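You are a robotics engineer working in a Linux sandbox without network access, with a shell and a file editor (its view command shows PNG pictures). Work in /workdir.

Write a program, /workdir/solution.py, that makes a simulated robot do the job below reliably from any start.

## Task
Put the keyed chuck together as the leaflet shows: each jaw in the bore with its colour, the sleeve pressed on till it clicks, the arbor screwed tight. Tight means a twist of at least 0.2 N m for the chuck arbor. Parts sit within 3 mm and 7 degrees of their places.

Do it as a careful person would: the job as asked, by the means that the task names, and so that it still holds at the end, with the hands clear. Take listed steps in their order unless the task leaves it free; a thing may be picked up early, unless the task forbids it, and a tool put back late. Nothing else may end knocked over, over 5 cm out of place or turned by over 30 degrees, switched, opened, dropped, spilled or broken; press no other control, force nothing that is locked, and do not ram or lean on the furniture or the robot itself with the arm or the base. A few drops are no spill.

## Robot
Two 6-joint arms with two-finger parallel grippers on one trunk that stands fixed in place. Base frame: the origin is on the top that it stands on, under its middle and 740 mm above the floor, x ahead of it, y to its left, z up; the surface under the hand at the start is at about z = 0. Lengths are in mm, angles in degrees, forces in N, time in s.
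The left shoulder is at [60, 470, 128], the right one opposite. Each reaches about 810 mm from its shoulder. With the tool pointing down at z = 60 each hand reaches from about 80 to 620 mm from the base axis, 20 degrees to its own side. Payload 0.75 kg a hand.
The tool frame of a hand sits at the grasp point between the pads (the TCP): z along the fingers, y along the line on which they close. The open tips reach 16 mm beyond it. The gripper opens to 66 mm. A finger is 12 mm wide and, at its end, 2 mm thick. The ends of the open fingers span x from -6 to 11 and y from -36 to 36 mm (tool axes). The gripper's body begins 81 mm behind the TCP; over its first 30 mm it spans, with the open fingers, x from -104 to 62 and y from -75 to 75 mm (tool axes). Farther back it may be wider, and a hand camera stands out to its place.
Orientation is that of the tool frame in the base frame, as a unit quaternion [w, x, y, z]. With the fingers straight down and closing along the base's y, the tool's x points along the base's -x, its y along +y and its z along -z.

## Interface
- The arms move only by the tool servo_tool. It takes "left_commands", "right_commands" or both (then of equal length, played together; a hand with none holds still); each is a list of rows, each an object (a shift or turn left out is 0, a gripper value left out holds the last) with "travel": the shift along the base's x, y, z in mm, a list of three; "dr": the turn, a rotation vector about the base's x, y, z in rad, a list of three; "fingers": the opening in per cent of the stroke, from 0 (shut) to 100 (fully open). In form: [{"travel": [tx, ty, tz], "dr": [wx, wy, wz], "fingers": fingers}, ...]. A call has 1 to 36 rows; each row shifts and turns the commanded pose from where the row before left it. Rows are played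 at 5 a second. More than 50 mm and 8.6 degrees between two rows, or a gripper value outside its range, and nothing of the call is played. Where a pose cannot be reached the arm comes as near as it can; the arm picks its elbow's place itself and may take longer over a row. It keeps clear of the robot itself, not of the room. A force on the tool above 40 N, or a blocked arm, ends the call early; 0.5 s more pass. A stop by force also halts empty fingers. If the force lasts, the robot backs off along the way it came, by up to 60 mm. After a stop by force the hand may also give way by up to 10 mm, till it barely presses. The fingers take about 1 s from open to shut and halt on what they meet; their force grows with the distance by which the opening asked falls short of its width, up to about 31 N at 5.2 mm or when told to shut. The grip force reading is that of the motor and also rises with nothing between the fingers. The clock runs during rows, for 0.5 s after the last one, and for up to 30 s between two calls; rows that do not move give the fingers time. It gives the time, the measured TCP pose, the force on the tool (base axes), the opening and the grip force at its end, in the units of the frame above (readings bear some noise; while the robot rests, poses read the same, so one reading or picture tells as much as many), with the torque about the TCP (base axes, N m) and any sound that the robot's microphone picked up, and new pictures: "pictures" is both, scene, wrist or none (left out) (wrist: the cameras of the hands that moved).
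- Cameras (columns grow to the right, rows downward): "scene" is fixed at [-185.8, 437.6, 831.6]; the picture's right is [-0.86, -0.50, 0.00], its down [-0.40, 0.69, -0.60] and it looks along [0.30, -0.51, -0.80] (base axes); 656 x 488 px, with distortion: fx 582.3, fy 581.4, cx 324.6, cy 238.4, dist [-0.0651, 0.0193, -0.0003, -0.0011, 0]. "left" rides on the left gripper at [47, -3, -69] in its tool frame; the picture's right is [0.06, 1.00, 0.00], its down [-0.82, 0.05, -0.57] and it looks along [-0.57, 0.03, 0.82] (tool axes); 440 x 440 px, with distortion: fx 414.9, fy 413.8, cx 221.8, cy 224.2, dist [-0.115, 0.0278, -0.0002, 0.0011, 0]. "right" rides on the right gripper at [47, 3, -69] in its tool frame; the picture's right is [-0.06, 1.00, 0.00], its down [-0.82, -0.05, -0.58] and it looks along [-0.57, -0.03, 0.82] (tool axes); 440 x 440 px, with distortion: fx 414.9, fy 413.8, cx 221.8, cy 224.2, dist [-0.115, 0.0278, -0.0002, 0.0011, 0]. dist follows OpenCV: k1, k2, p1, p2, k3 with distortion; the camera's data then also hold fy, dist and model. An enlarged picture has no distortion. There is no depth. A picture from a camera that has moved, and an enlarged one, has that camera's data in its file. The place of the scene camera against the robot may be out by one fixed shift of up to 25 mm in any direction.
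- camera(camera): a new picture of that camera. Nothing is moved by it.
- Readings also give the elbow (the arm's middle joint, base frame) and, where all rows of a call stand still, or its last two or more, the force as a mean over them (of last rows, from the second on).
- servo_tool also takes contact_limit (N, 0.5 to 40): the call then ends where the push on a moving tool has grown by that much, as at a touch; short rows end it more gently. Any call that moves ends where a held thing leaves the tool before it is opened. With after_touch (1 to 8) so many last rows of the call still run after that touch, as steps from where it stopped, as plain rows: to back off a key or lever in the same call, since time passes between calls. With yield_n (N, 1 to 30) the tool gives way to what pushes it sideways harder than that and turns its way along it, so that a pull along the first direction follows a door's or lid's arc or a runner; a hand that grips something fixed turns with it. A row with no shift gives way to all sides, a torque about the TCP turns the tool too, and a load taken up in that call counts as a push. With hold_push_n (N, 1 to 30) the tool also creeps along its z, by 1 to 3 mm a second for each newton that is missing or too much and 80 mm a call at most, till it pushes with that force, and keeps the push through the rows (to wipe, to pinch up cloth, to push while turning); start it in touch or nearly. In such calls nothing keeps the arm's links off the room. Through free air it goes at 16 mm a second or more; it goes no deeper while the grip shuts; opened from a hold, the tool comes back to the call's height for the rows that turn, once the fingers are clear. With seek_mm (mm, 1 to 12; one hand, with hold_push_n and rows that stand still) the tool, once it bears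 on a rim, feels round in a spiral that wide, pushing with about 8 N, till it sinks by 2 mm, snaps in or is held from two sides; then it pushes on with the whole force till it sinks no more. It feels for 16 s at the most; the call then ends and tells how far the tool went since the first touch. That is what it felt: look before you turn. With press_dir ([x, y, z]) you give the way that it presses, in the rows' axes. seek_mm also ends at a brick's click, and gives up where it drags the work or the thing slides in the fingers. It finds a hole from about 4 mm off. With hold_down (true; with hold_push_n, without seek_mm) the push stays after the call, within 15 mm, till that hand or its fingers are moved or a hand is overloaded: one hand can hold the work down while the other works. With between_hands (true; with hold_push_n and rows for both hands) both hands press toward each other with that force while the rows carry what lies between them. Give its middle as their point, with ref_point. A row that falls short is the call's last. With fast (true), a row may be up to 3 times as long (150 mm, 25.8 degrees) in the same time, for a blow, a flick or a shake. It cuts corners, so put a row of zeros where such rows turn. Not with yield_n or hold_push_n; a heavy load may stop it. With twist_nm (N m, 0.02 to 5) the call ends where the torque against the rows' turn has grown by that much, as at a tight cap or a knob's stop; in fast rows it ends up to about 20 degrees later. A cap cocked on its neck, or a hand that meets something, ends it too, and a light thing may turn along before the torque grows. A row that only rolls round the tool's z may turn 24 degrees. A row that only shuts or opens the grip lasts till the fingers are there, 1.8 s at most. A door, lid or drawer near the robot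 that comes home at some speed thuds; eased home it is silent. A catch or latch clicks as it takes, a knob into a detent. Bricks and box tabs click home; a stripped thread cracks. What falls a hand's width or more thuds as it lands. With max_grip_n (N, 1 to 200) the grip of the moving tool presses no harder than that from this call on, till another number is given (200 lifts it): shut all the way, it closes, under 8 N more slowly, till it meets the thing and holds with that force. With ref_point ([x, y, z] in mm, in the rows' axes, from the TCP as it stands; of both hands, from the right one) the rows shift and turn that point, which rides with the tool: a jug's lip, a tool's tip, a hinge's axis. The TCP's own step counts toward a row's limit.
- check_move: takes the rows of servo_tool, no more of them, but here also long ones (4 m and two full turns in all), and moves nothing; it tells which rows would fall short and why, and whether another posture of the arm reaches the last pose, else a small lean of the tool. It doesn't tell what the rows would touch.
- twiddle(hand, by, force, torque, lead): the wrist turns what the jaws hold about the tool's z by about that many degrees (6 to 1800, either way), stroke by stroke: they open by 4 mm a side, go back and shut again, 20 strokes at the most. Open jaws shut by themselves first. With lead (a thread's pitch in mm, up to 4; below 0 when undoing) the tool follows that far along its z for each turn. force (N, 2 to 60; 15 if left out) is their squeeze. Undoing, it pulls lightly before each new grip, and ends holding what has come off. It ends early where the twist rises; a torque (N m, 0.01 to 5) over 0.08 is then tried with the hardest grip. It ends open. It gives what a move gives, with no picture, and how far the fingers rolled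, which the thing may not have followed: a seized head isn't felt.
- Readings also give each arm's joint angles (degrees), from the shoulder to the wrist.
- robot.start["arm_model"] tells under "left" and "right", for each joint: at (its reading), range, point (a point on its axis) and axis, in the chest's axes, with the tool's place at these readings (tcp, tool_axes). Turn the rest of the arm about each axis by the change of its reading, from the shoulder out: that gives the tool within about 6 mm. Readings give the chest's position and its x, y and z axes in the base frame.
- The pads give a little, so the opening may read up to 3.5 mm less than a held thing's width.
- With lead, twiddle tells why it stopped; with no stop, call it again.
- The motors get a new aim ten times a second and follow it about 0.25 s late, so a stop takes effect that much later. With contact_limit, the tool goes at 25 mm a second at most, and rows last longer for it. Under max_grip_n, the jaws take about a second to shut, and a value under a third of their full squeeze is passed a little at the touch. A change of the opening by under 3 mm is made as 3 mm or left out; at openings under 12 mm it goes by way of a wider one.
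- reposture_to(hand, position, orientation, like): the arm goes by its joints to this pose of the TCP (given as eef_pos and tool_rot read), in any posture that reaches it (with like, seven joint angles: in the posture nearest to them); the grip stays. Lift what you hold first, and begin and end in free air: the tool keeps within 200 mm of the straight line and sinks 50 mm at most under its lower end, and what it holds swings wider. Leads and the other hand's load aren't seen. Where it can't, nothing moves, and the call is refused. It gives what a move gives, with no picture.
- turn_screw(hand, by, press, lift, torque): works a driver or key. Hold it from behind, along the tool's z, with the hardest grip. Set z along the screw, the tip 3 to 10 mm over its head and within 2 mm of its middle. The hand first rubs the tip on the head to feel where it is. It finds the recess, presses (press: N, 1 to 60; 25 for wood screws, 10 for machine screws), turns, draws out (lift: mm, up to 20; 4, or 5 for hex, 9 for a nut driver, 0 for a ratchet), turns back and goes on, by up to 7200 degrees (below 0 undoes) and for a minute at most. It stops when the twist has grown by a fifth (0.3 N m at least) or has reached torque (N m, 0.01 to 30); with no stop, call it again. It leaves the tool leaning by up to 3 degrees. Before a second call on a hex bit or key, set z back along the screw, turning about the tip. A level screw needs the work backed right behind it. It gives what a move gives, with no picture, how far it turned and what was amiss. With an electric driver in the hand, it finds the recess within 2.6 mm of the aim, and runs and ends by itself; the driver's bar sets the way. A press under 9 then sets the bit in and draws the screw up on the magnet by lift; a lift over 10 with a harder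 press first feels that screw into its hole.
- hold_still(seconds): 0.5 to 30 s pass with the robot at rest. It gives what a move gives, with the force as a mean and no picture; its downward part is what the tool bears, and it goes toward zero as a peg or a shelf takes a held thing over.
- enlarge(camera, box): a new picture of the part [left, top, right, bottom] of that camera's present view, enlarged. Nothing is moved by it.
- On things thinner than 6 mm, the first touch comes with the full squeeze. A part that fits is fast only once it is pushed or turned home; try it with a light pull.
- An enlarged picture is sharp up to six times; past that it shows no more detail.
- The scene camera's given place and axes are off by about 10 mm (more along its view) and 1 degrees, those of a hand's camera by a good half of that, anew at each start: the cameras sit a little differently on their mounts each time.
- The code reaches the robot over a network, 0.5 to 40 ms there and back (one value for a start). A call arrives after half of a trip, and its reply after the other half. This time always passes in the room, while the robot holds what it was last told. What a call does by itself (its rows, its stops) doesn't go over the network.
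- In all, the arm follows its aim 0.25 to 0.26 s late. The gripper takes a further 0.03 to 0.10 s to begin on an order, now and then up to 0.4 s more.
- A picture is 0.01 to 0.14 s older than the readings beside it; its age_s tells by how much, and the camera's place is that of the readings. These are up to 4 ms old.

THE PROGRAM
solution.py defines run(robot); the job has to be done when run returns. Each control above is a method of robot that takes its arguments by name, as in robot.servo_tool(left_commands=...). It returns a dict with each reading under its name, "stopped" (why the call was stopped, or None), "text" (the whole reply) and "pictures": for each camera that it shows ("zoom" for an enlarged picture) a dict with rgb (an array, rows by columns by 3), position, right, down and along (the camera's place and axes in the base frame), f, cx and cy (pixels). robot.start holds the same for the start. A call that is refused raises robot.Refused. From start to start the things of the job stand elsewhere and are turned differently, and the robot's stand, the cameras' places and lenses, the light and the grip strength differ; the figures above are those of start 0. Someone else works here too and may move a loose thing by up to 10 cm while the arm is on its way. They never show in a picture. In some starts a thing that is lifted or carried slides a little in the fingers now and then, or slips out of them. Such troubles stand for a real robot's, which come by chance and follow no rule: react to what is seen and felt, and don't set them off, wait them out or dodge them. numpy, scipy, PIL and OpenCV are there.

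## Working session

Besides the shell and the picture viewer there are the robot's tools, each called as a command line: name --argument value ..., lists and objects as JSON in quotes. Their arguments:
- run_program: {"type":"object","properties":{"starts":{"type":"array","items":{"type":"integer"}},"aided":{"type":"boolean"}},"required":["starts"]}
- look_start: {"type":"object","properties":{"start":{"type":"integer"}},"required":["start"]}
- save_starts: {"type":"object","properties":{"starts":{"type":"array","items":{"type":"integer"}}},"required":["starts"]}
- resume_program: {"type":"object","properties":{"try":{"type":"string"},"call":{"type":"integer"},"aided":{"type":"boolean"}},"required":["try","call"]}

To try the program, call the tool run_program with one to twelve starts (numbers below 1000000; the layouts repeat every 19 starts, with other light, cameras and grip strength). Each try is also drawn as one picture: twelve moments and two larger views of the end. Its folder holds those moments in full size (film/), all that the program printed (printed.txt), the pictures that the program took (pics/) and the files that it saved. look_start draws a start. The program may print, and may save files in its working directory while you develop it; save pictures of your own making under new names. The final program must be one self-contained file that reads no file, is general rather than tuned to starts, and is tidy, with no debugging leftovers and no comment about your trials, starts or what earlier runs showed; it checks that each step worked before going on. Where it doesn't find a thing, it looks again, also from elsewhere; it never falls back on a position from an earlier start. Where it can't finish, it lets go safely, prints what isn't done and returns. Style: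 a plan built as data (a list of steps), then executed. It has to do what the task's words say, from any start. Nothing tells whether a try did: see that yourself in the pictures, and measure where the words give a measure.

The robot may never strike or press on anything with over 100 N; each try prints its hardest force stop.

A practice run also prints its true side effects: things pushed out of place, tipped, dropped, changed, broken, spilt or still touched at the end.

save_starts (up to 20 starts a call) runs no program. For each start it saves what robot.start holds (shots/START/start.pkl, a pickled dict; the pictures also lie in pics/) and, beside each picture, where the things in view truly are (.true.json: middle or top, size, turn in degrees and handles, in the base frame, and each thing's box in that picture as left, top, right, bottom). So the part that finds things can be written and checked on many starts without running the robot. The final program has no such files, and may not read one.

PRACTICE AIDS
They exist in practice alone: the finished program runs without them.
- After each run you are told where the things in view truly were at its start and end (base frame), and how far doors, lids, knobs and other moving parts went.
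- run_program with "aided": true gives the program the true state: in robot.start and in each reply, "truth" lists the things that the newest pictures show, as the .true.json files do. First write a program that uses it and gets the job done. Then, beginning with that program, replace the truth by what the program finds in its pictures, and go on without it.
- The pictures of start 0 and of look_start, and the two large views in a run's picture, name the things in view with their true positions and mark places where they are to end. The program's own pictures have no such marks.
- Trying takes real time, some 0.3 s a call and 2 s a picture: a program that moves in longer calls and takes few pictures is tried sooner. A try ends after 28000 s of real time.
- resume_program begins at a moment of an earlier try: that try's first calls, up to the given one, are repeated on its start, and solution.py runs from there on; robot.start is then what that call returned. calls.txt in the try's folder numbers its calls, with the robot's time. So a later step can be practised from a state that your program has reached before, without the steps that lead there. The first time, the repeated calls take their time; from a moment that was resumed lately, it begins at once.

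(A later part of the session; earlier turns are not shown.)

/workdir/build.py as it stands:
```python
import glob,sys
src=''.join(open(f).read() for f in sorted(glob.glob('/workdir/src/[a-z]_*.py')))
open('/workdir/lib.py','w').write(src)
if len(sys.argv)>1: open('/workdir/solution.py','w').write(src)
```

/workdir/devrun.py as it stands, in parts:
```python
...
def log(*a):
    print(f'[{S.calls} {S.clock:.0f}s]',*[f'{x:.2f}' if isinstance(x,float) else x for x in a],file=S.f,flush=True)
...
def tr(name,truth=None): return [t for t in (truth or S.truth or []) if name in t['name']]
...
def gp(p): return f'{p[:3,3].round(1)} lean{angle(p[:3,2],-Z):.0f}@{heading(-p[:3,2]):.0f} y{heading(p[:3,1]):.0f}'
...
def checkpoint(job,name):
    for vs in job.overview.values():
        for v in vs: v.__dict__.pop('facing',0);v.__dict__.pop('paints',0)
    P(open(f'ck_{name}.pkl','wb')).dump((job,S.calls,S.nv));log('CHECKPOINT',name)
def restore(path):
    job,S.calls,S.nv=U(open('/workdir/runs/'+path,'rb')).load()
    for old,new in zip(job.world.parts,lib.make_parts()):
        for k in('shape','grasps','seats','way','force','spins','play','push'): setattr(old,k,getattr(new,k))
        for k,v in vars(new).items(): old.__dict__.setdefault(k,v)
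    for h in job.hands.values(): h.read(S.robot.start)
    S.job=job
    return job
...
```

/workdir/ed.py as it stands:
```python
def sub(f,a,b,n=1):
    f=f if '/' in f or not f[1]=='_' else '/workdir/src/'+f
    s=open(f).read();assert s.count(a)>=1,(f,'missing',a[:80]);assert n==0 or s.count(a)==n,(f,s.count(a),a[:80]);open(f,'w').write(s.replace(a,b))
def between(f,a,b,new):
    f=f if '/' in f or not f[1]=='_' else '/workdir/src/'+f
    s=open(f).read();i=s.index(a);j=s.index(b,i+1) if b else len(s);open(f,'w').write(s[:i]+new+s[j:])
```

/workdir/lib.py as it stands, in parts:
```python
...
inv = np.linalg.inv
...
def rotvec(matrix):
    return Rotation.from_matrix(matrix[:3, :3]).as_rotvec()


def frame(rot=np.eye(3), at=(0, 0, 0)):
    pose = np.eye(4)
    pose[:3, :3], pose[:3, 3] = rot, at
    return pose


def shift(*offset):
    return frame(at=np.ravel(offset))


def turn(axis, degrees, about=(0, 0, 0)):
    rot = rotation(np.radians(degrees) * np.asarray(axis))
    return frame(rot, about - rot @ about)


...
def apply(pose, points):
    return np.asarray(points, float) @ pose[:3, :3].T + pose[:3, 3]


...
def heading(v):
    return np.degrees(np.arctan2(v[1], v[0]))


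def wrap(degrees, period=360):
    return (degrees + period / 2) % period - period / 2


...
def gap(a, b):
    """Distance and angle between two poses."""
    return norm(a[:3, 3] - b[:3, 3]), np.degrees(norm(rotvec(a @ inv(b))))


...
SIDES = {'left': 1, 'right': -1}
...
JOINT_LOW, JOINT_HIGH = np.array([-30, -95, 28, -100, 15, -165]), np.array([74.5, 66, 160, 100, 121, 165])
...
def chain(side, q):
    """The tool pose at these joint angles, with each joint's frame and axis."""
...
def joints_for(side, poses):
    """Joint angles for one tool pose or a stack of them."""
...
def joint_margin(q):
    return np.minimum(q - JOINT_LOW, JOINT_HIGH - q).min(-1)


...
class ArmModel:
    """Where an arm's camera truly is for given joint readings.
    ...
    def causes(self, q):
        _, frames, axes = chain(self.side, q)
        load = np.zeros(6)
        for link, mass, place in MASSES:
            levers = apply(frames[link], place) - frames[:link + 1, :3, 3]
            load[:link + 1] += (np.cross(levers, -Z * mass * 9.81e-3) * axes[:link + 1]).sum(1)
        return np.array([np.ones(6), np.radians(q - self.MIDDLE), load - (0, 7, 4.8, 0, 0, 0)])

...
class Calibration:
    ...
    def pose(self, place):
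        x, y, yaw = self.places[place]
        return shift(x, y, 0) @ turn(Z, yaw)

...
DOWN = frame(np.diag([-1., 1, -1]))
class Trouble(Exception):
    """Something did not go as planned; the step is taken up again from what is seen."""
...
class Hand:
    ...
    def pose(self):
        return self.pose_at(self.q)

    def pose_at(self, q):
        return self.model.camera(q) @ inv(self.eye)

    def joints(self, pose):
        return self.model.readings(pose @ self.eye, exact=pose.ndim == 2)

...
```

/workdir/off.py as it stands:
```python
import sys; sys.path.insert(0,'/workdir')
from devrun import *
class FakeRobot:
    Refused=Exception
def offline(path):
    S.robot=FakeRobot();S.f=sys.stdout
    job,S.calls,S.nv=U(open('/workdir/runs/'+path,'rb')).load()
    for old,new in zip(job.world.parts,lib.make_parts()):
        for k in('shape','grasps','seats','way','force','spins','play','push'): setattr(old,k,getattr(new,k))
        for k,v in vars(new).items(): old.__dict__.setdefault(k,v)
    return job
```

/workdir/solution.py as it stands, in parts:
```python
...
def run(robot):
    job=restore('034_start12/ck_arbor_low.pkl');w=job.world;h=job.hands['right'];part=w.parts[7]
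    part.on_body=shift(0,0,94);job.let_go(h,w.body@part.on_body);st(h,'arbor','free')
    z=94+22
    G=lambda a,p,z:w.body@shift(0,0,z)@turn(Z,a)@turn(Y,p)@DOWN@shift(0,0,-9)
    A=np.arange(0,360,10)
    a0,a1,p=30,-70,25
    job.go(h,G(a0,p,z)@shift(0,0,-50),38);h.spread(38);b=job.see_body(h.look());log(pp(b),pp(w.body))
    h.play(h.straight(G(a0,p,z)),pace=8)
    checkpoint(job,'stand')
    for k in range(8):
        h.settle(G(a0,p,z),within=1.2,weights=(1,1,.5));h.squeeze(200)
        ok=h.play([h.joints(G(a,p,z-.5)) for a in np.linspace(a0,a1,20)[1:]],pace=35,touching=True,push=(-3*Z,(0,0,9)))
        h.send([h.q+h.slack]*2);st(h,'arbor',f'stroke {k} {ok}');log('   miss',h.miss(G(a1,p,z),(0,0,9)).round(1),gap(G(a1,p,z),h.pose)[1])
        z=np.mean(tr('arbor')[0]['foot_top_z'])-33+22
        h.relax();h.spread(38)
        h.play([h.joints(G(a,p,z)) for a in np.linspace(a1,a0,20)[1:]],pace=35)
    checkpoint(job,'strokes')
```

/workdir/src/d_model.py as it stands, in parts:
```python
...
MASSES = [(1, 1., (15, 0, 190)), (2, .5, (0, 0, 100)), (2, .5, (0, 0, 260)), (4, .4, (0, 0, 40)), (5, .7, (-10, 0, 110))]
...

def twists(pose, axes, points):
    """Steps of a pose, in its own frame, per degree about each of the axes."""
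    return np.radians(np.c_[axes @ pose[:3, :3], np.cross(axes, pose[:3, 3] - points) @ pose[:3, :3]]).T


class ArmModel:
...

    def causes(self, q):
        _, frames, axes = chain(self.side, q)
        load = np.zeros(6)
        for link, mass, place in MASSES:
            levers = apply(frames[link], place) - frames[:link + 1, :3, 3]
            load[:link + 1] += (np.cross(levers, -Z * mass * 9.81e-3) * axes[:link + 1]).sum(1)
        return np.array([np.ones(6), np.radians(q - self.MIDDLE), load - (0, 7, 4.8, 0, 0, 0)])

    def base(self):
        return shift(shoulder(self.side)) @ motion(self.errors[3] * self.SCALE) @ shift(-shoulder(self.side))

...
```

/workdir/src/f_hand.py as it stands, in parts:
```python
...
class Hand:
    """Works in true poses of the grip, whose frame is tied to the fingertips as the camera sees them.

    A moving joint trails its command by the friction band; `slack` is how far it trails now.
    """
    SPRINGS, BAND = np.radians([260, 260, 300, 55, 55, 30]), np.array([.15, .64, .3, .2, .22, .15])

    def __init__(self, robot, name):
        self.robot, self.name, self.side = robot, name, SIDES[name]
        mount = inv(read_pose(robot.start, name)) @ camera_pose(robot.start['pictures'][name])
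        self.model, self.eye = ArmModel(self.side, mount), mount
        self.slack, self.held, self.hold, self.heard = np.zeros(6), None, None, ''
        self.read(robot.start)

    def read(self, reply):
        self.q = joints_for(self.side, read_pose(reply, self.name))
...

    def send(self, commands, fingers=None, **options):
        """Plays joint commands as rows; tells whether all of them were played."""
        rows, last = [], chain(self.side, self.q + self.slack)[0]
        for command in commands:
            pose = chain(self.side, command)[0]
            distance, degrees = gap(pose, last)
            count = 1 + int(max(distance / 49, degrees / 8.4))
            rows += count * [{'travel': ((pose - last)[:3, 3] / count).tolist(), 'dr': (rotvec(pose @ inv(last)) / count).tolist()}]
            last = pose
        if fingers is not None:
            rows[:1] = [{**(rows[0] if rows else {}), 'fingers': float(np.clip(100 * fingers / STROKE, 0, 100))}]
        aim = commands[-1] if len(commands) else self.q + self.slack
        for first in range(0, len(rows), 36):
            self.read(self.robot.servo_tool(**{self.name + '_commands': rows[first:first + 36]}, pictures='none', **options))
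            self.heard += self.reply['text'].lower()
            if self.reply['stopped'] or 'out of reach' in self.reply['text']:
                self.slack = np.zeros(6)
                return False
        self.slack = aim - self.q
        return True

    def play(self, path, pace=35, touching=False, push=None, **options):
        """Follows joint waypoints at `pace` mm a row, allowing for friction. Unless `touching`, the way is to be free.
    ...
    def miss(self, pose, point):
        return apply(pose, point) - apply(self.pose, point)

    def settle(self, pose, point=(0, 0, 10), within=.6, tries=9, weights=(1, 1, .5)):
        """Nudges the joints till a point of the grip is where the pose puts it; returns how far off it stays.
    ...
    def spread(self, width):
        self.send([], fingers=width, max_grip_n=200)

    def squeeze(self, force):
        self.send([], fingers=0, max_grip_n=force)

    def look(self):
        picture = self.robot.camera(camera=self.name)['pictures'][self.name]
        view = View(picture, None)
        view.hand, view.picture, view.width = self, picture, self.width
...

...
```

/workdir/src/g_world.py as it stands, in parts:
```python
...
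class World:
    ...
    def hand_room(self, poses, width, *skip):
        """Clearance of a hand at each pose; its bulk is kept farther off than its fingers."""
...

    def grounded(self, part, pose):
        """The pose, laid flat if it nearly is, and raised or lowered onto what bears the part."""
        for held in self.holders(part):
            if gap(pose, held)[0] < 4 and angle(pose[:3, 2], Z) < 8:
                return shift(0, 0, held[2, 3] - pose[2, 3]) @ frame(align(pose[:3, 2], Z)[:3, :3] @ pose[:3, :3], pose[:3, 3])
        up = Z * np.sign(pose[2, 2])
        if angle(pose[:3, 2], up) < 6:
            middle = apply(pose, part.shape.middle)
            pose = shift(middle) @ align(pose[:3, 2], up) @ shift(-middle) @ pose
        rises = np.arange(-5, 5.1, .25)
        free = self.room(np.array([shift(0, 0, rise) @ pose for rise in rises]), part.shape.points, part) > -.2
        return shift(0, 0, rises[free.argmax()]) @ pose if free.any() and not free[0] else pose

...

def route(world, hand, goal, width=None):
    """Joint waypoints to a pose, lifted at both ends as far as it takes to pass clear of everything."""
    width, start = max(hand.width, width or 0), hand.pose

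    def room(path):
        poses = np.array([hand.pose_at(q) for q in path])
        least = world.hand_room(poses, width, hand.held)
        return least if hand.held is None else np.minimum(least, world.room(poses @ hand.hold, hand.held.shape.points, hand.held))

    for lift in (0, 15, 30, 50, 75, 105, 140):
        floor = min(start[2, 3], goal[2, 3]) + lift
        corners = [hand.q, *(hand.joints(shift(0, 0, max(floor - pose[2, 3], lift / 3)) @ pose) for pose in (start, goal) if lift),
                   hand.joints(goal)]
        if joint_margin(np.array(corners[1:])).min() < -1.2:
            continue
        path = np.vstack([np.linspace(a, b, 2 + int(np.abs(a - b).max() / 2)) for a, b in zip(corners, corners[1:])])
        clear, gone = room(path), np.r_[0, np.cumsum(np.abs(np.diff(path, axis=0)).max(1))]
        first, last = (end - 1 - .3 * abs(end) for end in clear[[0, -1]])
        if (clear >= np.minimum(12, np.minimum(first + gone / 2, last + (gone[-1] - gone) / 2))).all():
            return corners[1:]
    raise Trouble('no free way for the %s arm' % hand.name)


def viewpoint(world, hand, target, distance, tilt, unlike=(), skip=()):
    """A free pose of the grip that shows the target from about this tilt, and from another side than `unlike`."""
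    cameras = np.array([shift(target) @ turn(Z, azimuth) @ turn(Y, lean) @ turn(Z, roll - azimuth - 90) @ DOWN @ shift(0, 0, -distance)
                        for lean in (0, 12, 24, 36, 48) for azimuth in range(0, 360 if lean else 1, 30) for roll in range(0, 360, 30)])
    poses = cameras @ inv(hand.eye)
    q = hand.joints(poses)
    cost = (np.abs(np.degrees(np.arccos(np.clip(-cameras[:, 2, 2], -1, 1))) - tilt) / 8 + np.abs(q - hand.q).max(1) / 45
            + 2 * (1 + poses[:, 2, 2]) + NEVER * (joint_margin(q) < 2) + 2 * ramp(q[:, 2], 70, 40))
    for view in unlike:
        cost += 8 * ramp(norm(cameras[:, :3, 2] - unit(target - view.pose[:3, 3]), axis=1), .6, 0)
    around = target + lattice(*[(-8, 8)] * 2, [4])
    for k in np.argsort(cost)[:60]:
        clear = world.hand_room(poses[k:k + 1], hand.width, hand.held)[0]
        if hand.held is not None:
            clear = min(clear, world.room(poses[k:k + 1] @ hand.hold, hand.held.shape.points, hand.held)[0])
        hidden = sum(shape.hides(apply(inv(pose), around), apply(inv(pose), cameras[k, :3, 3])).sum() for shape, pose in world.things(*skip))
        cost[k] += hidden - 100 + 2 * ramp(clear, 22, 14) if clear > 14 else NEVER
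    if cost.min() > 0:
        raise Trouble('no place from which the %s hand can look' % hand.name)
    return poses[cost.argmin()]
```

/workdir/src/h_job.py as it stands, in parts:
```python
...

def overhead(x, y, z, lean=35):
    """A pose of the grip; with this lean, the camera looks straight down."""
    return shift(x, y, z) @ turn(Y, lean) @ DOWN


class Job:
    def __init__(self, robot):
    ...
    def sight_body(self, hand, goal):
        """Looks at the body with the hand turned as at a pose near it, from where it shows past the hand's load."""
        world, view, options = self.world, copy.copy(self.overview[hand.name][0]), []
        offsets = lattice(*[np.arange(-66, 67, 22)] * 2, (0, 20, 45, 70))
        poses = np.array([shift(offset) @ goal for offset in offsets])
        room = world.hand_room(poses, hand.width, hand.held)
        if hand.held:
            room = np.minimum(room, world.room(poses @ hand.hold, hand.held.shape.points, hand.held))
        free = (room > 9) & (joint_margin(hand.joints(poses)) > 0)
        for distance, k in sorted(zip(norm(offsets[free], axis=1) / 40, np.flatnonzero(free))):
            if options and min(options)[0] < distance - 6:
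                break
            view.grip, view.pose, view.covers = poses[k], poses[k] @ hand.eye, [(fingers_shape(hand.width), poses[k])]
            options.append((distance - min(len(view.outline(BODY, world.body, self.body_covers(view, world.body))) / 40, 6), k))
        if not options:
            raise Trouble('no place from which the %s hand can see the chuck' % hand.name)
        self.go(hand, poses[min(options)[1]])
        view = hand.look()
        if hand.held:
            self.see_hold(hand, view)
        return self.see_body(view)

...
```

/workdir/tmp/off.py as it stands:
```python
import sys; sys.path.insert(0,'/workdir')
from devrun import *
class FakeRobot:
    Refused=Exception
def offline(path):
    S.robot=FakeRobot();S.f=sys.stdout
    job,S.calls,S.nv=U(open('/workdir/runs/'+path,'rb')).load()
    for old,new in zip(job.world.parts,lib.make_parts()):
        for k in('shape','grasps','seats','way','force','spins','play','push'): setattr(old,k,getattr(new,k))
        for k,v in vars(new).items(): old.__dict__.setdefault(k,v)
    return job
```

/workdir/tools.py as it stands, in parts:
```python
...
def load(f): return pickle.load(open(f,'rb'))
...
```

```bash
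cd /workdir && python - <<'E'
from ed import *
between('g_world.py',"    for lift in (0, 15, 30, 50, 75, 105, 140):","        path = np.vstack","""    if joint_margin(hand.joints(goal)) < -1.5:
        raise Trouble('a pose is out of reach')
    for via, lift in itertools.product(([], [overhead(180, 180 * hand.side, 270, 20)]), (0, 15, 30, 50, 75, 105, 140)):
        floor = min(start[2, 3], goal[2, 3]) + lift
        lifted = [shift(0, 0, max(floor - pose[2, 3], lift / 3)) @ pose for pose in (start, goal) if lift]
        corners = [np.clip(hand.joints(pose), JOINT_LOW, JOINT_HIGH) for pose in lifted[:1] + via + lifted[1:]]
        corners = [hand.q, *corners, hand.joints(goal)]
""")
sub('h_job.py','''def overhead(x, y, z, lean=35):
    """A pose of the grip; with this lean, the camera looks straight down."""
    return shift(x, y, z) @ turn(Y, lean) @ DOWN


''','')
sub('g_world.py','def route(','''def overhead(x, y, z, lean=35):
    """A pose of the grip; with this lean, the camera looks straight down."""
    return shift(x, y, z) @ turn(Y, lean) @ DOWN


def route(''')
sub('/workdir/solution.py','shift(0,0,-50)','shift(0,0,-25)')
E
python build.py
```

```text
(no output)
```

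resume_program --try "034_start12" --call 425 --aided true

```text
start 12: the program ran to its end; ended at 707 s after 3 calls; force stops 0; side effects: none; picture: runs/037_start12/film.png
truly, at the start (base frame, mm): chuck body on its stand middle [188.0, 10.0, 50.0], turned -9.0 degrees; red chuck jaw middle [210.0, 253.0, 36.0], turned -83.0 degrees; yellow chuck jaw middle [217.0, 198.0, 36.0], turned -83.0 degrees; blue chuck jaw middle [223.0, 143.0, 36.0], turned -83.0 degrees; split nut half middle [98.0, 167.0, 14.0], turned -23.0 degrees; split nut half middle [131.0, 289.0, 11.0], turned 112.0 degrees; back ring middle [116.0, -224.0, 20.0], turned -92.0 degrees; knurled sleeve middle [175.0, -118.0, 28.0], turned 173.0 degrees; chuck arbor middle [216.0, -288.0, 14.0], turned -97.0 degrees; chuck leaflet middle [401.0, -13.0, 133.0], turned -92.0 degrees; jaw board middle [172.0, 193.0, 16.0], turned -83.0 degrees; sleeve board middle [158.0, -178.0, 13.0], turned -92.0 degrees
truly, at the end (base frame, mm): chuck body on its stand middle [188.0, 10.0, 50.0], turned -9.0 degrees; back ring middle [187.0, 10.0, 99.0], turned -95.0 degrees; knurled sleeve middle [188.0, 10.0, 76.0], turned -78.0 degrees; chuck arbor middle [188.0, 10.0, 127.0], turned -60.0 degrees; chuck leaflet middle [401.0, -13.0, 133.0], turned -92.0 degrees; sleeve board middle [157.0, -178.0, 13.0], turned -92.0 degrees; jaw board middle [172.0, 193.0, 16.0], turned -83.0 degrees
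e 1223, in route
    raise Trouble('no free way for the %s arm' % hand.name)
lib.Trouble: no free way for the right arm
```

```bash
cd /workdir && W=200 ./o 037 | grep -v 'stops so far\|squeezed' | tail -52
```

```text
runs/037_start12
[425 0s] let_go right  cpu1
[428 707s] free [205.9 -23.3 132.6] lean66@-60 y30 F None T [-0.13, -0.16, -0.17] [188.0, 10.0, 127.0] 0 [94.0, 160.0] -60.00
[428 707s] TROUBLE no free way for the right arm
[428 707s] Traceback (most recent call last):
  File "/workdir/devrun.py", line 114, in run
    try: f(begin(robot))
         ~^^^^^^^^^^^^^^
  File "solution.py", line 13, in run
    job.go(h,G(a0,p,z)@shift(0,0,-25),38);h.spread(38);b=job.see_body(h.look());log(pp(b),pp(w.body))
    ~~~~~~^^^^^^^^^^^^^^^^^^^^^^^^^^^^^^^
  File "/workdir/lib.py", line 1263, in go
    hand.play(route(self.world, hand, pose, width))
              ~~~~~^^^^^^^^^^^^^^^^^^^^^^^^^^^^^^^
  File "/workdir/lib.py", line 1223, in route
    raise Trouble('no free way for the %s arm' % hand.name)
lib.Trouble: no free way for the right arm

[428 707s] CHECKPOINT fail
[428 707s] end real 2.98 cpu 1.73
```

```bash
cd /workdir && python - <<'E'
from ed import *
between('g_world.py',"def route(","def viewpoint(",'''def route(world, hand, goal, width=None):
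    """Joint waypoints to a pose, backed off and lifted at both ends as far as it takes to pass clear of everything."""
    width = max(hand.width, width or 0)

    def room(corners):
        """The clearance along a path, and the degrees gone."""
        path = np.vstack([np.linspace(a, b, 2 + int(np.abs(a - b).max() / 2)) for a, b in zip(corners, corners[1:])])
        poses = np.array([hand.pose_at(q) for q in path])
        return world.load_room(hand, poses, width), np.r_[0, np.cumsum(np.abs(np.diff(path, axis=0)).max(1))]

    def free(corners):
        clear, gone = room(corners)
        first, last = (end - 1 - .3 * abs(end) for end in clear[[0, -1]])
        return (clear >= np.minimum(12, np.minimum(first + gone / 2, last + (gone[-1] - gone) / 2))).all()

    def near(pose):
        return np.clip(hand.joints(pose), JOINT_LOW, JOINT_HIGH)

    def backed_off(pose):
        for distance, way in itertools.product((0, 20, 40, 65), (-pose[:3, 2], Z, pose[:3, 0], -pose[:3, 0])):
            corners = [hand.joints(pose), near(shift(distance * way) @ pose)]
            if room(corners)[0][-1] > 20 and free(corners):
                return hand.pose_at(corners[1])
        return pose

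    if joint_margin(hand.joints(goal)) < -1.5:
        raise Trouble('a pose is out of reach')
    for back, via in itertools.product((False, True), ([], [overhead(180, 180 * hand.side, 270, 20)])):
        ends = [backed_off(pose) if back else pose for pose in (hand.pose, goal)]
        for lift in (0, 15, 30, 50, 75, 105, 140):
            floor = min(pose[2, 3] for pose in ends) + lift
            lifted = [shift(0, 0, max(floor - pose[2, 3], lift / 3)) @ pose for pose in ends if lift]
            corners = [*map(near, ends[:back] + lifted[:1] + via + lifted[1:] + ends[1:1 + back]), hand.joints(goal)]
            if free([hand.q, *corners]):
                return corners
    raise Trouble('no free way for the %s arm' % hand.name)


''')
sub('g_world.py',"    def grounded(self",'''    def load_room(self, hand, poses, width):
        """Clearance of a hand, together with what it holds, at each pose."""
        room = self.hand_room(poses, width)
        return room if hand.held is None else np.minimum(room, self.room(poses @ hand.hold, hand.held.shape.points))

    def grounded(self''')
sub('g_world.py',"""        clear = world.hand_room(poses[k:k + 1], hand.width, hand.held)[0]
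        if hand.held is not None:
            clear = min(clear, world.room(poses[k:k + 1] @ hand.hold, hand.held.shape.points, hand.held)[0])
""","""        clear = world.load_room(hand, poses[k:k + 1], hand.width)[0]
""")
sub('h_job.py',"""        room = world.hand_room(poses, hand.width, hand.held)
        if hand.held:
            room = np.minimum(room, world.room(poses @ hand.hold, hand.held.shape.points, hand.held))
        free = (room > 9) &""","""        free = (world.load_room(hand, poses, hand.width) > 9) &""")
E
python build.py; cat > t.py <<'E'
from off import *
job=offline('036_start12/ck_fail.pkl');w=job.world;h=job.hands['right'];p=w.parts[7]
G=lambda a,p,z:w.body@shift(0,0,z)@turn(Z,a)@turn(Y,p)@DOWN@shift(0,0,-9)
t=time.time();print([gp(h.pose_at(q)) for q in route(w,h,G(30,25,116)@shift(0,0,-25),38)],time.time()-t)
E
python t.py
```

```text
['[205.9 -23.  197.3] lean66@-60 y30', '[144.9  -8.2 174.3] lean25@21 y111', '[199.8  13.3 146.8] lean25@21 y111'] 0.756568193435669
```

resume_program --try "034_start12" --call 425 --aided true

```text
start 12: the program ran to its end; ended at 846 s after 71 calls; force stops 0; side effects: none; picture: runs/038_start12/film.png
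truly, at the start (base frame, mm): chuck body on its stand middle [188.0, 10.0, 50.0], turned -9.0 degrees; red chuck jaw middle [210.0, 253.0, 36.0], turned -83.0 degrees; yellow chuck jaw middle [217.0, 198.0, 36.0], turned -83.0 degrees; blue chuck jaw middle [223.0, 143.0, 36.0], turned -83.0 degrees; split nut half middle [98.0, 167.0, 14.0], turned -23.0 degrees; split nut half middle [131.0, 289.0, 11.0], turned 112.0 degrees; back ring middle [116.0, -224.0, 20.0], turned -92.0 degrees; knurled sleeve middle [175.0, -118.0, 28.0], turned 173.0 degrees; chuck arbor middle [216.0, -288.0, 14.0], turned -97.0 degrees; chuck leaflet middle [401.0, -13.0, 133.0], turned -92.0 degrees; jaw board middle [172.0, 193.0, 16.0], turned -83.0 degrees; sleeve board middle [158.0, -178.0, 13.0], turned -92.0 degrees
truly, at the end (base frame, mm): chuck body on its stand middle [188.0, 9.0, 50.0], turned -9.0 degrees; back ring middle [188.0, 10.0, 99.0], turned -94.0 degrees; knurled sleeve middle [188.0, 9.0, 76.0], turned -78.0 degrees; chuck arbor middle [188.0, 9.0, 125.0], turned -144.0 degrees; chuck leaflet middle [401.0, -13.0, 133.0], turned -92.0 degrees; jaw board middle [172.0, 193.0, 16.0], turned -83.0 degrees; sleeve board middle [157.0, -178.0, 13.0], turned -92.0 degrees
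```

```bash
cd /workdir && W=200 ./o 038 | grep -v 'stops so far\|squeezed' | tail -52
```

```text
runs/038_start12
[425 0s] let_go right  cpu1
[428 707s] free [205.9 -23.3 132.6] lean66@-60 y30 F None T [-0.13, -0.16, -0.17] [188.0, 10.0, 127.0] 0 [94.0, 160.0] -60.00
[431 714s] [186.6   8.1  -0.2] t0@-159 x-9 [186.5   8.1   0. ] t0@0 x-9
[432 717s] CHECKPOINT stand
[435 722s]    settle [-0.7  0.8  3.3] -> [ 0.5  0.3 -0.1] 0.2deg in 3
[439 729s] stroke 0 True [187.1   4.5 124.1] lean22@-81 y11 F [0.78, 2.34, 0.11] T [0.0, 0.27, -0.05] [188.0, 10.0, 127.0] 0 [94.0, 160.0] -161.00
[439 729s]    miss [-0.   0.2  0.3] 2.72
[445 740s]    settle [ 0.1 -0.5 -4.6] -> [ 0.3  0.5 -1. ] 0.2deg in 3
[449 748s] stroke 1 True [187.5   3.4 124.5] lean23@-80 y11 F [-2.01, -4.81, 1.42] T [0.36, 0.22, -0.08] [188.0, 10.0, 127.0] 0 [94.0, 160.0] 99.00
[449 748s]    miss [-0.4  1.2 -0.3] 2.28
[453 757s]    settle [-0.5 -1.6 -0.4] -> [0.  0.2 1.3] 0.6deg in 1
[457 764s] stroke 2 True [187.3   3.6 122.4] lean23@-81 y11 F [2.35, 9.23, -0.03] T [-0.21, 0.01, -0.01] [188.0, 10.0, 126.0] 0 [93.0, 159.0] -1.00
[457 764s]    miss [-0.3  1.1  1.9] 2.26
[461 773s]    settle [ 0.4  1.2 -0.2] -> [ 0.3  0.4 -0.8] 0.4deg in 1
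[465 780s] stroke 3 True [187.4   3.4 123.5] lean23@-80 y11 F [-0.28, -1.32, 0.38] T [0.26, 0.27, -0.02] [188.0, 10.0, 126.0] 0 [93.0, 159.0] -103.00
[465 780s]    miss [-0.3  1.2 -0.2] 2.14
[468 787s]    settle [-0.6  0.4  0.7] -> [-0.6  0.4  0.7] 0.3deg in 0
[472 795s] stroke 4 True [187.7   3.  121.7] lean23@-80 y11 F [2.25, 2.52, 4.62] T [-0.4, 0.33, 0.09] [188.0, 10.0, 126.0] 0 [93.0, 159.0] 155.00
[472 795s]    miss [-0.6  1.6  1.6] 2.52
[475 802s]    settle [ 0.3 -0.6 -0.2] -> [ 0.3 -0.6 -0.2] 0.3deg in 0
[479 809s] stroke 5 True [187.5   3.5 121.6] lean23@-81 y11 F [0.09, -0.51, 0.9] T [-0.14, 0.18, 0.01] [188.0, 10.0, 125.0] 0 [92.0, 158.0] 57.00
[479 809s]    miss [-0.5  1.2  1.7] 2.54
[482 816s]    settle [-0.1  0.5 -0.2] -> [-0.1  0.5 -0.2] 0.3deg in 0
[486 824s] stroke 6 True [187.6   2.8 121.8] lean23@-80 y11 F [2.87, 3.29, 5.89] T [-0.29, 0.37, 0.15] [188.0, 10.0, 125.0] 0 [92.0, 158.0] -46.00
[486 824s]    miss [-0.5  1.9  0.5] 2.42
[489 831s]    settle [ 0.4  0.  -0.8] -> [ 0.4  0.  -0.8] 0.2deg in 0
[493 839s] stroke 7 True [187.4   3.9 122.8] lean23@-80 y11 F [2.26, 2.91, 5.7] T [-0.31, 0.48, 0.1] [188.0, 9.0, 125.0] 0 [92.0, 158.0] -144.00
[493 839s]    miss [-0.3  0.7 -0.5] 2.35
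[496 846s] CHECKPOINT strokes
[496 846s] end real 101.00 cpu 3.38
```

```bash
cd /workdir && cat > t.py <<'E'
from tools import *
S=load('runs/038_start12/sends.pkl')
for s in S:
    if 470<=s['call']<=484:
        P,fr,ax=chain(-1,s['q']);tau=(np.cross(P[:3,3]-fr[:,:3,3],s['F'])*ax).sum(1)/1000+ax@s['T']
        print(s['call'],s['who'][:6],s['q'].round(1),(s['cmd'][-1]-s['q']).round(2),tau.round(2),(s['J']-s['q']).round(1))
E
python t.py
```

```text
470 run [ 68.5  14.2  94.6  19.3  51.6 145.7] [-0.69 -0.29  1.55  2.8  -2.27 -2.88] [-0.24 -1.97 -2.25  0.37 -0.49  0.06] [-0.   0.1 -0.1  0.1  0.  -0.2]
471 run [ 68.5  14.2  94.6  19.3  51.6 145.7] [-0.69 -0.29  1.55  2.8  -2.27 -2.88] [-0.44 -1.94 -1.88  0.28 -0.23  0.1 ] [-0.   0.1 -0.1  0.1  0.  -0.2]
473 run [ 69.2  14.7  93.4  16.9  53.3 148.4] [-0.7  -0.41  1.2   2.43 -1.69 -2.67] [0.79 0.58 2.19 0.28 1.14 0.16] [-0.   0.  -0.1  0.  -0.1 -0. ]
475 run [ 65.7  43.6  45.9  24.  106.7  52.3] [-0.09 -0.3   0.58  0.06 -0.37 -0.39] [-1.25 -1.85 -3.52  0.28 -2.5   0.03] [ 0.1  0.2 -0.2  0.1  0.2 -0. ]
477 run [ 68.7  14.2  94.7  19.   51.2 146.1] [-0.84 -0.25  1.44  3.07 -1.94 -3.27] [-0.24  0.21  0.15  0.07  0.22  0.1 ] [-0.1  0.1 -0.1  0.1  0.1 -0.1]
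478 run [ 68.7  14.2  94.7  19.   51.2 146.1] [-0.84 -0.25  1.44  3.07 -1.94 -3.27] [-0.27 -0.39  0.02  0.05  0.27  0.08] [-0.1  0.1 -0.1  0.2  0.1 -0.2]
480 run [ 69.5  14.3  93.9  16.4  52.7 148.8] [-0.79 -0.14  0.84  2.63 -1.44 -2.65] [0.04 0.99 2.72 0.09 1.27 0.21] [-0.1  0.1 -0.1  0.  -0.1  0. ]
482 run [ 65.6  43.2  46.9  24.2 106.2  51.6] [ 0.07  0.11 -0.19 -0.08  0.04  0.3 ] [-0.07 -0.27 -0.4   0.02 -0.1   0.05] [ 0.   0.1 -0.2 -0.1  0.   0. ]
484 run [ 68.5  14.2  94.7  19.5  51.5 145.6] [-0.65 -0.17  1.57  2.67 -2.39 -2.8 ] [-0.58 -2.73 -3.02  0.41 -0.76  0.04] [ 0.   0.1 -0.2 -0.1  0.1 -0.1]
```

```bash
cd /workdir && grep squeezed runs/038_start12/out.txt | head -3; cat > t.py <<'E'
from tools import *
import sys
for run in sys.argv[1:]:
  S=load(glob.glob('runs/'+run+'*')[0]+'/sends.pkl')
  for s in S:
    side=SIDES[s['h']]
    A,B,C=(chain(side,q)[0] for q in (s['q0'],s['q'],s['cmd'][-1]))
    if gap(A,B)[1]>25 or gap(B,C)[1]>1.2: print(run,s['call'],s['who'][:6],len(s['cmd']),'moved',np.round(gap(A,B)),'err',(C-B)[:3,3].round(1),np.degrees(rotvec(C@inv(B))).round(1),'u0',np.abs(s['u0']).max().round(1),s['q'].round())
E
python t.py 038 031 | head -50
```

```text
[436 723s]    squeezed 24.80 29.80 [189.6   9.1 124.4] lean25@21 y111 q [ 66.  43.  47.  24. 106.  52.]
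[446 742s]    squeezed 24.40 29.90 [190.3   9.6 125. ] lean24@21 y111 q [ 66.  43.  47.  24. 106.  52.]
[454 758s]    squeezed 24.90 30.20 [190.1   9.5 122.8] lean25@23 y111 q [ 66.  44.  45.  24. 107.  52.]
038 429 go 24 moved [44. 92.] err [-1.2  0.9  3.8] [ 0.9 -1.5 -0.4] u0 0.0 [ 64.  48.  34.  26. 116.  54.]
038 437 run 24 moved [ 10. 102.] err [ 1.8 -0.4 -3.5] [2.2 0.8 0.1] u0 0.1 [ 69.  14.  94.  19.  52. 146.]
038 438 run 2 moved [0. 0.] err [ 1.8 -0.4 -3.5] [2.2 0.8 0.1] u0 3.3 [ 69.  14.  94.  19.  52. 146.]
038 440 run 1 moved [3. 2.] err [ 1.1  2.5 -0.6] [ 2.1  0.9 -0.1] u0 3.3 [ 69.  15.  93.  16.  54. 148.]
038 442 run 25 moved [ 14. 102.] err [ 0.2 -0.3 -4.7] [-0.5  0.3 -0. ] u0 3.1 [ 66.  43.  46.  24. 107.  52.]
038 447 run 24 moved [ 11. 102.] err [ 1.1  0.6 -4.2] [1.6 0.6 0.1] u0 0.2 [ 68.  14.  95.  20.  52. 145.]
038 448 run 2 moved [0. 0.] err [ 1.2  0.6 -4.1] [1.8 0.5 0.3] u0 2.5 [ 68.  14.  94.  19.  52. 146.]
038 450 run 1 moved [2. 2.] err [ 1.2  1.1 -0.2] [1.7 0.6 0.6] u0 2.9 [ 69.  14.  93.  17.  53. 149.]
038 452 run 25 moved [ 15. 103.] err [-0.5 -1.5 -0.4] [-0.   0.1  0.1] u0 2.5 [ 66.  44.  45.  24. 107.  52.]
038 455 run 24 moved [ 11. 102.] err [ 1.4  0.5 -1.9] [1.6 0.8 0.4] u0 0.1 [ 69.  14.  95.  19.  51. 146.]
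038 456 run 2 moved [0. 0.] err [ 1.4  0.5 -1.9] [1.7 0.8 0.2] u0 2.9 [ 69.  14.  95.  19.  51. 146.]
038 458 run 1 moved [2. 2.] err [ 1.   2.  -0.5] [1.5 0.6 0.6] u0 2.7 [ 69.  14.  94.  17.  52. 148.]
038 460 run 25 moved [ 15. 102.] err [ 0.5  1.1 -0.3] [-0.1  0.1  0.2] u0 2.8 [ 66.  43.  48.  24. 106.  52.]
038 463 run 24 moved [ 11. 102.] err [ 1.2  0.6 -4. ] [ 1.6  0.6 -0.2] u0 0.2 [ 68.  14.  95.  20.  52. 145.]
038 464 run 2 moved [0. 0.] err [ 1.3  0.6 -4. ] [ 1.6  0.8 -0.1] u0 2.3 [ 68.  14.  95.  20.  51. 145.]
038 466 run 1 moved [1. 2.] err [ 0.9  1.1 -0.1] [1.4 0.4 0.6] u0 2.5 [ 69.  14.  94.  18.  52. 148.]
038 468 run 25 moved [ 14. 102.] err [-0.6  0.3  0.6] [-0.1 -0.1 -0.2] u0 2.3 [ 66.  43.  47.  24. 106.  52.]
038 470 run 24 moved [ 12. 102.] err [ 1.1  1.  -2.2] [2.  0.6 0.2] u0 0.1 [ 69.  14.  95.  19.  52. 146.]
038 471 run 2 moved [0. 0.] err [ 1.1  1.  -2.2] [2.  0.6 0.2] u0 2.9 [ 69.  14.  95.  19.  52. 146.]
038 473 run 1 moved [1. 2.] err [ 1.   0.7 -0.1] [1.8 0.6 0.5] u0 2.9 [ 69.  15.  93.  17.  53. 148.]
038 475 run 25 moved [ 15. 103.] err [ 0.3 -0.6 -0.2] [0.3 0.1 0.1] u0 2.6 [ 66.  44.  46.  24. 107.  52.]
038 477 run 24 moved [ 11. 102.] err [ 1.3  0.6 -2. ] [2.  0.8 0.4] u0 0.1 [ 69.  14.  95.  19.  51. 146.]
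038 478 run 2 moved [0. 0.] err [ 1.3  0.6 -2. ] [2.  0.8 0.4] u0 3.3 [ 69.  14.  95.  19.  51. 146.]
038 480 run 1 moved [2. 2.] err [ 1.4  1.6 -0.4] [1.7 0.9 0.4] u0 3.3 [ 69.  14.  94.  16.  53. 149.]
038 482 run 25 moved [ 14. 103.] err [-0.2  0.5 -0.3] [-0.1 -0.1 -0.2] u0 2.8 [ 66.  43.  47.  24. 106.  52.]
038 484 run 25 moved [ 12. 102.] err [ 1.2  1.2 -3.3] [1.9 0.5 0.2] u0 0.1 [ 68.  14.  95.  19.  52. 146.]
038 485 run 2 moved [0. 0.] err [ 1.2  1.2 -3.3] [1.9 0.5 0.2] u0 2.8 [ 68.  14.  95.  19.  52. 146.]
038 487 run 1 moved [1. 2.] err [ 0.9  0.4 -0.1] [1.8 0.6 0.5] u0 2.8 [ 69.  15.  93.  17.  53. 148.]
038 489 run 25 moved [ 15. 102.] err [ 0.4  0.1 -0.9] [-0.1  0.1  0.1] u0 2.9 [ 66.  43.  47.  24. 106.  52.]
038 491 run 25 moved [ 10. 102.] err [ 1.4  0.1 -4.3] [ 1.9  0.5 -0. ] u0 0.1 [ 68.  14.  94.  20.  52. 145.]
038 492 run 2 moved [0. 0.] err [ 1.4  0.1 -4.3] [1.8 0.6 0.1] u0 2.7 [ 69.  14.  94.  19.  52. 146.]
038 494 run 1 moved [2. 2.] err [ 1.1  1.5 -0.3] [1.8 0.7 0.6] u0 2.9 [ 69.  14.  94.  17.  53. 148.]
038 496 run 25 moved [ 13. 103.] err [1.1 0.8 0.2] [0. 0. 0.] u0 2.6 [ 66.  43.  47.  24. 106.  52.]
031 184 go 12 moved [66. 46.] err [ 4.1 -0.8 -1.7] [ 0.1 -0.2  1.1] u0 0.0 [ 71.   1. 113.   3.  64.  66.]
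031 196 go 16 moved [169.  43.] err [-2.7  2.2  3.4] [-0.  -0.7 -0.2] u0 0.0 [ 68.  45.  37.  11. 109.  31.]
031 218 go 15 moved [61. 67.] err [1.8 0.2 1.3] [-0.5 -0.   0.3] u0 0.0 [ 45.  12. 121.  30.  88.  72.]
031 220 go 23 moved [ 48. 122.] err [-1.4 -0.8 -1.4] [ 0.1 -0.6  0.4] u0 0.0 [ 55. -26. 149.  17.  51. -27.]
031 231 go 18 moved [282.  74.] err [-2.4  0.5  6. ] [-1.6  0.3 -0.1] u0 0.0 [65. 34. 65. 26. 96. 58.]
031 246 go 12 moved [52. 43.] err [-0.6  1.5 -1.9] [ 0.2  0.  -0.2] u0 0.0 [ 67. -19. 150.  52.  37.  17.]
031 248 go 11 moved [49. 37.] err [-0.1 -0.3  4.2] [-0.3 -0.4  0. ] u0 0.0 [ 70.   9. 117.  21.  70.  38.]
031 270 go 19 moved [29. 91.] err [-1.6  1.   2. ] [-1.6  1.  -0.1] u0 0.0 [ 70.  15.  94.   9.  59. 149.]
031 286 park 21 moved [432.  89.] err [ 1.3  2.  -9.6] [ 0.1 -1.7  0.3] u0 0.0 [ 16. -31. 112.   7. 109.  17.]
031 289 go 18 moved [69. 72.] err [2.1 1.1 2.9] [ 1.3  0.4 -0.7] u0 0.0 [ 67.  22.  86.  19.  83. 130.]
031 291 go 11 moved [73. 37.] err [-1.3  0.1 -3.5] [-0.3  0.6  0.1] u0 0.0 [ 66.  -2. 124.  14.  43. 153.]
031 301 go 24 moved [176. 112.] err [-2.5 -4.5 -3.2] [ 0.8 -1.8 -0.1] u0 0.0 [ 69.  31.  53.  19. 105.  55.]
```

```bash
cd /workdir && cat > an19.py <<'E'
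from tools import *
m={s:ArmModel(s,np.eye(4)) for s in (1,-1)}
def loadq(side,q): return m[side].causes(q)[2]+(0,7,4.8,0,0,0)
def get(runs):
    D=[]
    for run in runs:
        for s in load(run+'/sends.pkl'):
            side=SIDES[s['h']]
            if s['ok'] and s['who'] in('go','park','survey','sweep','withdraw') and np.abs(s['cmd'][-1]-s['q0']).max()>6 and np.abs(s['u0']).max()<.5:
                D.append((side,s['q0']+s['u0'],s['cmd'][-1],s['q'],loadq(side,s['q0']),loadq(side,s['q'])))
    return D
def res(x,D):
    out=[]
    for side,a,c,q,l0,l1 in D:
        k=np.r_[0,x[:4],0];b=np.r_[0,x[4],x[5],0,0,0]
        A,C=chain(side,a)[0],chain(side,c)[0];R=chain(side,a-k*l0-b)[0]
        R2=frame(C[:3,:3]@A[:3,:3].T@R[:3,:3],R[:3,3]+C[:3,3]-A[:3,3])
        P=chain(side,joints_for(side,R2)+k*l1+b)[0];B=chain(side,q)[0]
        out.append(np.r_[np.degrees(rotvec(P@inv(B)))*3,(P-B)[:3,3]])
    return np.array(out)
if __name__=='__main__':
  for runs in (['02[0-9]','03[0-9]'],):
    runs=[r for p in runs for r in glob.glob('runs/'+p+'*') if os.path.exists(r+'/sends.pkl')]
    for g in sorted({r.split('_')[1] for r in runs}):
        D=get([r for r in runs if r.endswith(g)])
        for side in (1,-1):
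            d=[x for x in D if x[0]==side]
            if len(d)<8: continue
            r=least_squares(lambda x:np.r_[res(x,d).ravel(),x[4:]*3,x[2:4]],np.zeros(6),loss='soft_l1')
            print(g,side,len(d),r.x,res(np.zeros(6),d).std(0),res(r.x,d).std(0))
  print(loadq(1,np.array([66,43,47,24,106,52.])),loadq(1,np.array([66,-10,130,24,50,52.])))
E
python an19.py
```

```text
start12 1 119 [0.09 0.01 0.16 0.18 0.08 0.33] [2.09 1.99 1.11 2.55 1.79 4.33] [0.99 0.97 0.99 2.54 1.58 2.53]
start12 -1 62 [ 0.12 -0.01  0.44  0.25 -0.12  0.52] [2.36 1.94 1.12 1.46 1.87 4.2 ] [0.92 0.74 0.62 1.28 1.74 2.55]
[ 0.   11.29  4.79 -0.31 -0.19  0.  ] [ 0.    4.52  4.55 -0.19  0.15  0.02]
```

```bash
cd /workdir && cat > t.py <<'E'
from an19 import *
D=get([r for r in glob.glob('runs/0[23]*') if os.path.exists(r+'/sends.pkl')])
r=least_squares(lambda x:res(np.r_[x,0,0],D).ravel(),np.zeros(4),loss='soft_l1');print(r.x,res(np.r_[r.x,0,0],D).std(0))
# remaining joint errors against the direction of the last motion
x=np.r_[r.x,0,0];E=[];Sg=[]
for side,a,c,q,l0,l1 in D:
    k=np.r_[0,x[:4],0]
    A,C=chain(side,a)[0],chain(side,c)[0];R=chain(side,a-k*l0)[0]
    R2=frame(C[:3,:3]@A[:3,:3].T@R[:3,:3],R[:3,3]+C[:3,3]-A[:3,3])
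    E.append(q-(joints_for(side,R2)+k*l1));Sg.append(np.sign(c-a)*(np.abs(c-a)>2))
E,Sg=np.array(E),np.array(Sg);print(E.mean(0),E.std(0),(E*Sg).sum(0)/np.abs(Sg).sum(0))
E
python t.py
```

```text
[0.1  0.09 0.32 0.09] [0.97 0.92 0.88 2.22 1.64 2.55]
[-0.04 -0.01 -0.05 -0.02  0.05 -0.03] [0.35 0.44 0.55 0.27 0.43 0.35] [-0.04 -0.04 -0.08  0.02  0.02 -0.02]
```

```bash
cd /workdir && python - <<'E'
from ed import *
between('d_model.py',"    def causes(self, q):","    def base(self)",'''    def causes(self, q):
        return np.array([np.ones(6), np.radians(q - self.MIDDLE), weight_torques(self.side, q) - (0, 7, 4.8, 0, 0, 0)])

''')
sub('d_model.py','def twists(','''def weight_torques(side, q):
    """The torque of the arm's own weight on each joint, in N m."""
    _, frames, axes = chain(side, q)
    torques = np.zeros(6)
    for link, mass, place in MASSES:
        levers = apply(frames[link], place) - frames[:link + 1, :3, 3]
        torques[:link + 1] += (np.cross(levers, -Z * mass * 9.81e-3) * axes[:link + 1]).sum(1)
    return torques


def twists(''')
sub('f_hand.py',"np.array([.15, .64, .3, .2, .22, .15])\n","np.array([.15, .64, .3, .2, .22, .15])\n    SAG = np.array([0, .1, .09, .3, .1, 0])\n")
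sub('f_hand.py',"rows, last = [], chain(self.side, self.q + self.slack)[0]","rows, last = [], self.order(self.q + self.slack)")
sub('f_hand.py',"pose = chain(self.side, command)[0]\n","pose = self.order(command)\n")
sub('f_hand.py',"    def send(",'''    def order(self, q):
        """The tool pose to be commanded for the arm to sag to these joint angles."""
        return chain(self.side, q - self.SAG * weight_torques(self.side, q))[0]

    def send(''')
E
python build.py
cat > solution.py <<'E'
import sys; sys.path.insert(0,'/workdir')
from devrun import *
def st(h,key,tag=''):
    F,T=h.reply.get(h.name+'_mean force'),h.reply[h.name+'_ft_torque']
    h.look();t=tr(key)[-1];log(tag,gp(h.pose),'F',F,'T',T,t['centre'],t['foot_top_z'],t['yaw'],[x['yaw'] for x in tr('body')])
@guard
def run(robot):
    job=restore('038_start12/ck_strokes.pkl');w=job.world;h=job.hands['right'];part=w.parts[7]
    z=92+22
    G=lambda a,p,z:w.body@shift(0,0,z)@turn(Z,a)@turn(Y,p)@DOWN@shift(0,0,-9)
    a0,a1,p=30,-70,25
    for k in range(23):
        h.settle(G(a0,p,z),within=1.6,weights=(1,1,.3));h.squeeze(200)
        ok=h.play([h.joints(G(a,p,z-.5)) for a in np.linspace(a0,a1,15)[1:]],pace=42,touching=True,twist_nm=.5)
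        a=heading((inv(w.body)@h.pose)[:3,1])-90
        if k>12 or not ok: st(h,'arbor',f'stroke {k} {ok}')
        else: log(k,h.reply[h.name+'_ft_torque'],h.miss(G(a1,p,z),(0,0,9)).round(1),gap(G(a1,p,z),h.pose)[1])
        z=max(z-100/360,87+22)
        h.spread(38)
        h.play([h.joints(G(a,p,z)) for a in np.linspace(a0+wrap(a-a0),a0,15)[1:]],pace=42)
        if k==13: checkpoint(job,'nearly')
    checkpoint(job,'strokes')
E
```

```text
(no output)
```

resume_program --try "038_start12" --call 496 --aided true

```text
start 12: the program ran to its end; ended at 1123 s after 104 calls; force stops 0; side effects: none; picture: runs/039_start12/film.png
truly, at the start (base frame, mm): chuck body on its stand middle [188.0, 10.0, 50.0], turned -9.0 degrees; red chuck jaw middle [210.0, 253.0, 36.0], turned -83.0 degrees; yellow chuck jaw middle [217.0, 198.0, 36.0], turned -83.0 degrees; blue chuck jaw middle [223.0, 143.0, 36.0], turned -83.0 degrees; split nut half middle [98.0, 167.0, 14.0], turned -23.0 degrees; split nut half middle [131.0, 289.0, 11.0], turned 112.0 degrees; back ring middle [116.0, -224.0, 20.0], turned -92.0 degrees; knurled sleeve middle [175.0, -118.0, 28.0], turned 173.0 degrees; chuck arbor middle [216.0, -288.0, 14.0], turned -97.0 degrees; chuck leaflet middle [401.0, -13.0, 133.0], turned -92.0 degrees; jaw board middle [172.0, 193.0, 16.0], turned -83.0 degrees; sleeve board middle [158.0, -178.0, 13.0], turned -92.0 degrees
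truly, at the end (base frame, mm): chuck body on its stand middle [187.0, 12.0, 50.0], turned -15.0 degrees; back ring middle [186.0, 12.0, 98.0], turned -3.0 degrees; knurled sleeve middle [187.0, 12.0, 76.0], turned -85.0 degrees; chuck arbor middle [187.0, 12.0, 120.0], turned -131.0 degrees; chuck leaflet middle [401.0, -13.0, 133.0], turned -92.0 degrees; jaw board middle [172.0, 193.0, 16.0], turned -83.0 degrees; sleeve board middle [157.0, -178.0, 13.0], turned -92.0 degrees
```

```bash
cd /workdir && W=200 ./o 039 | grep -v 'stops so far\|squeezed\|settle' | tail -52
```

```text
runs/039_start12
[498 852s] 0 [-0.32, 0.03, 0.08] [-0.5  0.8  0.8] 0.22
[502 864s] 1 [0.19, 0.05, -0.02] [-1.1  3.3  0.8] 0.59
[506 876s] 2 [-0.35, 0.12, 0.04] [-0.3  0.5  0.8] 0.53
[510 887s] 3 [-0.45, 0.11, 0.14] [-0.6  1.6  0.2] 0.29
[514 899s] 4 [-0.42, -0.03, 0.13] [-0.8  2.2 -0.9] 0.38
[518 910s] 5 [-0.44, 0.07, 0.2] [-0.6  0.4  1.8] 0.17
[522 922s] 6 [0.28, 0.08, -0.09] [-0.6  0.9 -0.4] 0.27
[527 935s] 7 [0.22, -0.14, -0.08] [-0.2  1.1  3.1] 0.84
[531 947s] 8 [0.06, 0.02, 0.04] [-0.5  0.7 -0.8] 0.30
[535 958s] 9 [-0.12, 0.1, 0.1] [-0.6  1.  -2.5] 0.27
[539 970s] 10 [-0.21, 0.2, 0.17] [-0.5  1.4  1.4] 0.60
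[543 981s] 11 [0.15, 0.06, 0.05] [-0.6  1.1 -0.2] 0.35
[547 993s] 12 [-0.08, 0.02, 0.04] [-0.7  1.6  0.9] 0.41
[552 1004s] stroke 13 True [188.1   2.  117.9] lean25@-78 y12 F None T [-0.48, 0.24, 0.22] [188.0, 10.0, 120.0] [87.0, 153.0] 8.00 [-9.0]
[554 1010s] CHECKPOINT nearly
[557 1016s] stroke 14 True [187.5   4.3 118.2] lean25@-79 y12 F None T [-0.06, 0.2, 0.25] [188.0, 10.0, 120.0] [87.0, 153.0] -79.00 [-9.0]
[562 1030s] stroke 15 True [187.7   8.5 118.4] lean26@-79 y12 F None T [0.4, -0.3, -0.07] [189.0, 8.0, 120.0] [87.0, 153.0] -84.00 [-11.0]
[567 1040s] stroke 16 False [193.8   4.  118. ] lean25@-19 y72 F None T [0.26, -0.04, -0.38] [189.0, 8.0, 120.0] [87.0, 153.0] -105.00 [-11.0]
[573 1054s] stroke 17 True [187.6   6.9 118.5] lean25@-79 y13 F None T [-0.37, 0.22, 0.45] [189.0, 8.0, 120.0] [87.0, 153.0] -105.00 [-11.0]
[578 1065s] stroke 18 False [191.2  -0.  117.8] lean24@-64 y27 F None T [0.11, -0.19, -0.23] [187.0, 12.0, 120.0] [87.0, 153.0] -116.00 [-15.0]
[583 1078s] stroke 19 False [190.1  -0.  118. ] lean24@-69 y23 F None T [0.08, -0.21, -0.18] [187.0, 12.0, 120.0] [87.0, 153.0] -121.00 [-15.0]
[588 1090s] stroke 20 False [189.9   0.6 118. ] lean25@-70 y22 F None T [0.14, -0.2, -0.2] [187.0, 12.0, 120.0] [87.0, 153.0] -124.00 [-15.0]
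[593 1104s] stroke 21 True [186.7   7.3 118.2] lean26@-79 y13 F None T [-0.28, -0.14, 0.31] [187.0, 12.0, 120.0] [87.0, 153.0] -128.00 [-15.0]
[598 1118s] stroke 22 True [186.4   7.4 117.9] lean25@-79 y13 F None T [-0.3, -0.1, 0.32] [187.0, 12.0, 120.0] [87.0, 153.0] -131.00 [-15.0]
[600 1123s] CHECKPOINT strokes
[600 1123s] end real 313.34 cpu 3.58
```

```bash
cd /workdir && cat > solution.py <<'E'
import sys; sys.path.insert(0,'/workdir')
from devrun import *
def st(h,key,tag=''):
    F,T=h.reply.get(h.name+'_mean force'),h.reply[h.name+'_ft_torque']
    h.look();t=tr(key)[-1];log(tag,gp(h.pose),'T',T,t['centre'],t['foot_top_z'],t['yaw'],[x['yaw'] for x in tr('body')],h.width,h.reply['right_grip_force'])
@guard
def run(robot):
    job=restore('039_start12/ck_nearly.pkl');w=job.world;h=job.hands['right'];part=w.parts[7]
    z=87+22
    G=lambda a,p,z:w.body@shift(0,0,z)@turn(Z,a)@turn(Y,p)@DOWN@shift(0,0,-9)
    h.play([h.joints(G(30+90*s,25*(1-s),z)) for s in np.linspace(0,1,8)[1:]]);h.settle(G(120,0,z),within=.8);h.squeeze(200)
    for a in (70,50,40,30,20,10,0,-10,-20,-40,-60):
        q=h.q+h.slack;q[5]=h.joints(G(a,0,z))[5];h.send(list(np.linspace(h.q+h.slack,q,5)[1:])+[q]*2);st(h,'arbor',a)
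    h.spread(38);st(h,'arbor','open')
E
```

```text
(no output)
```

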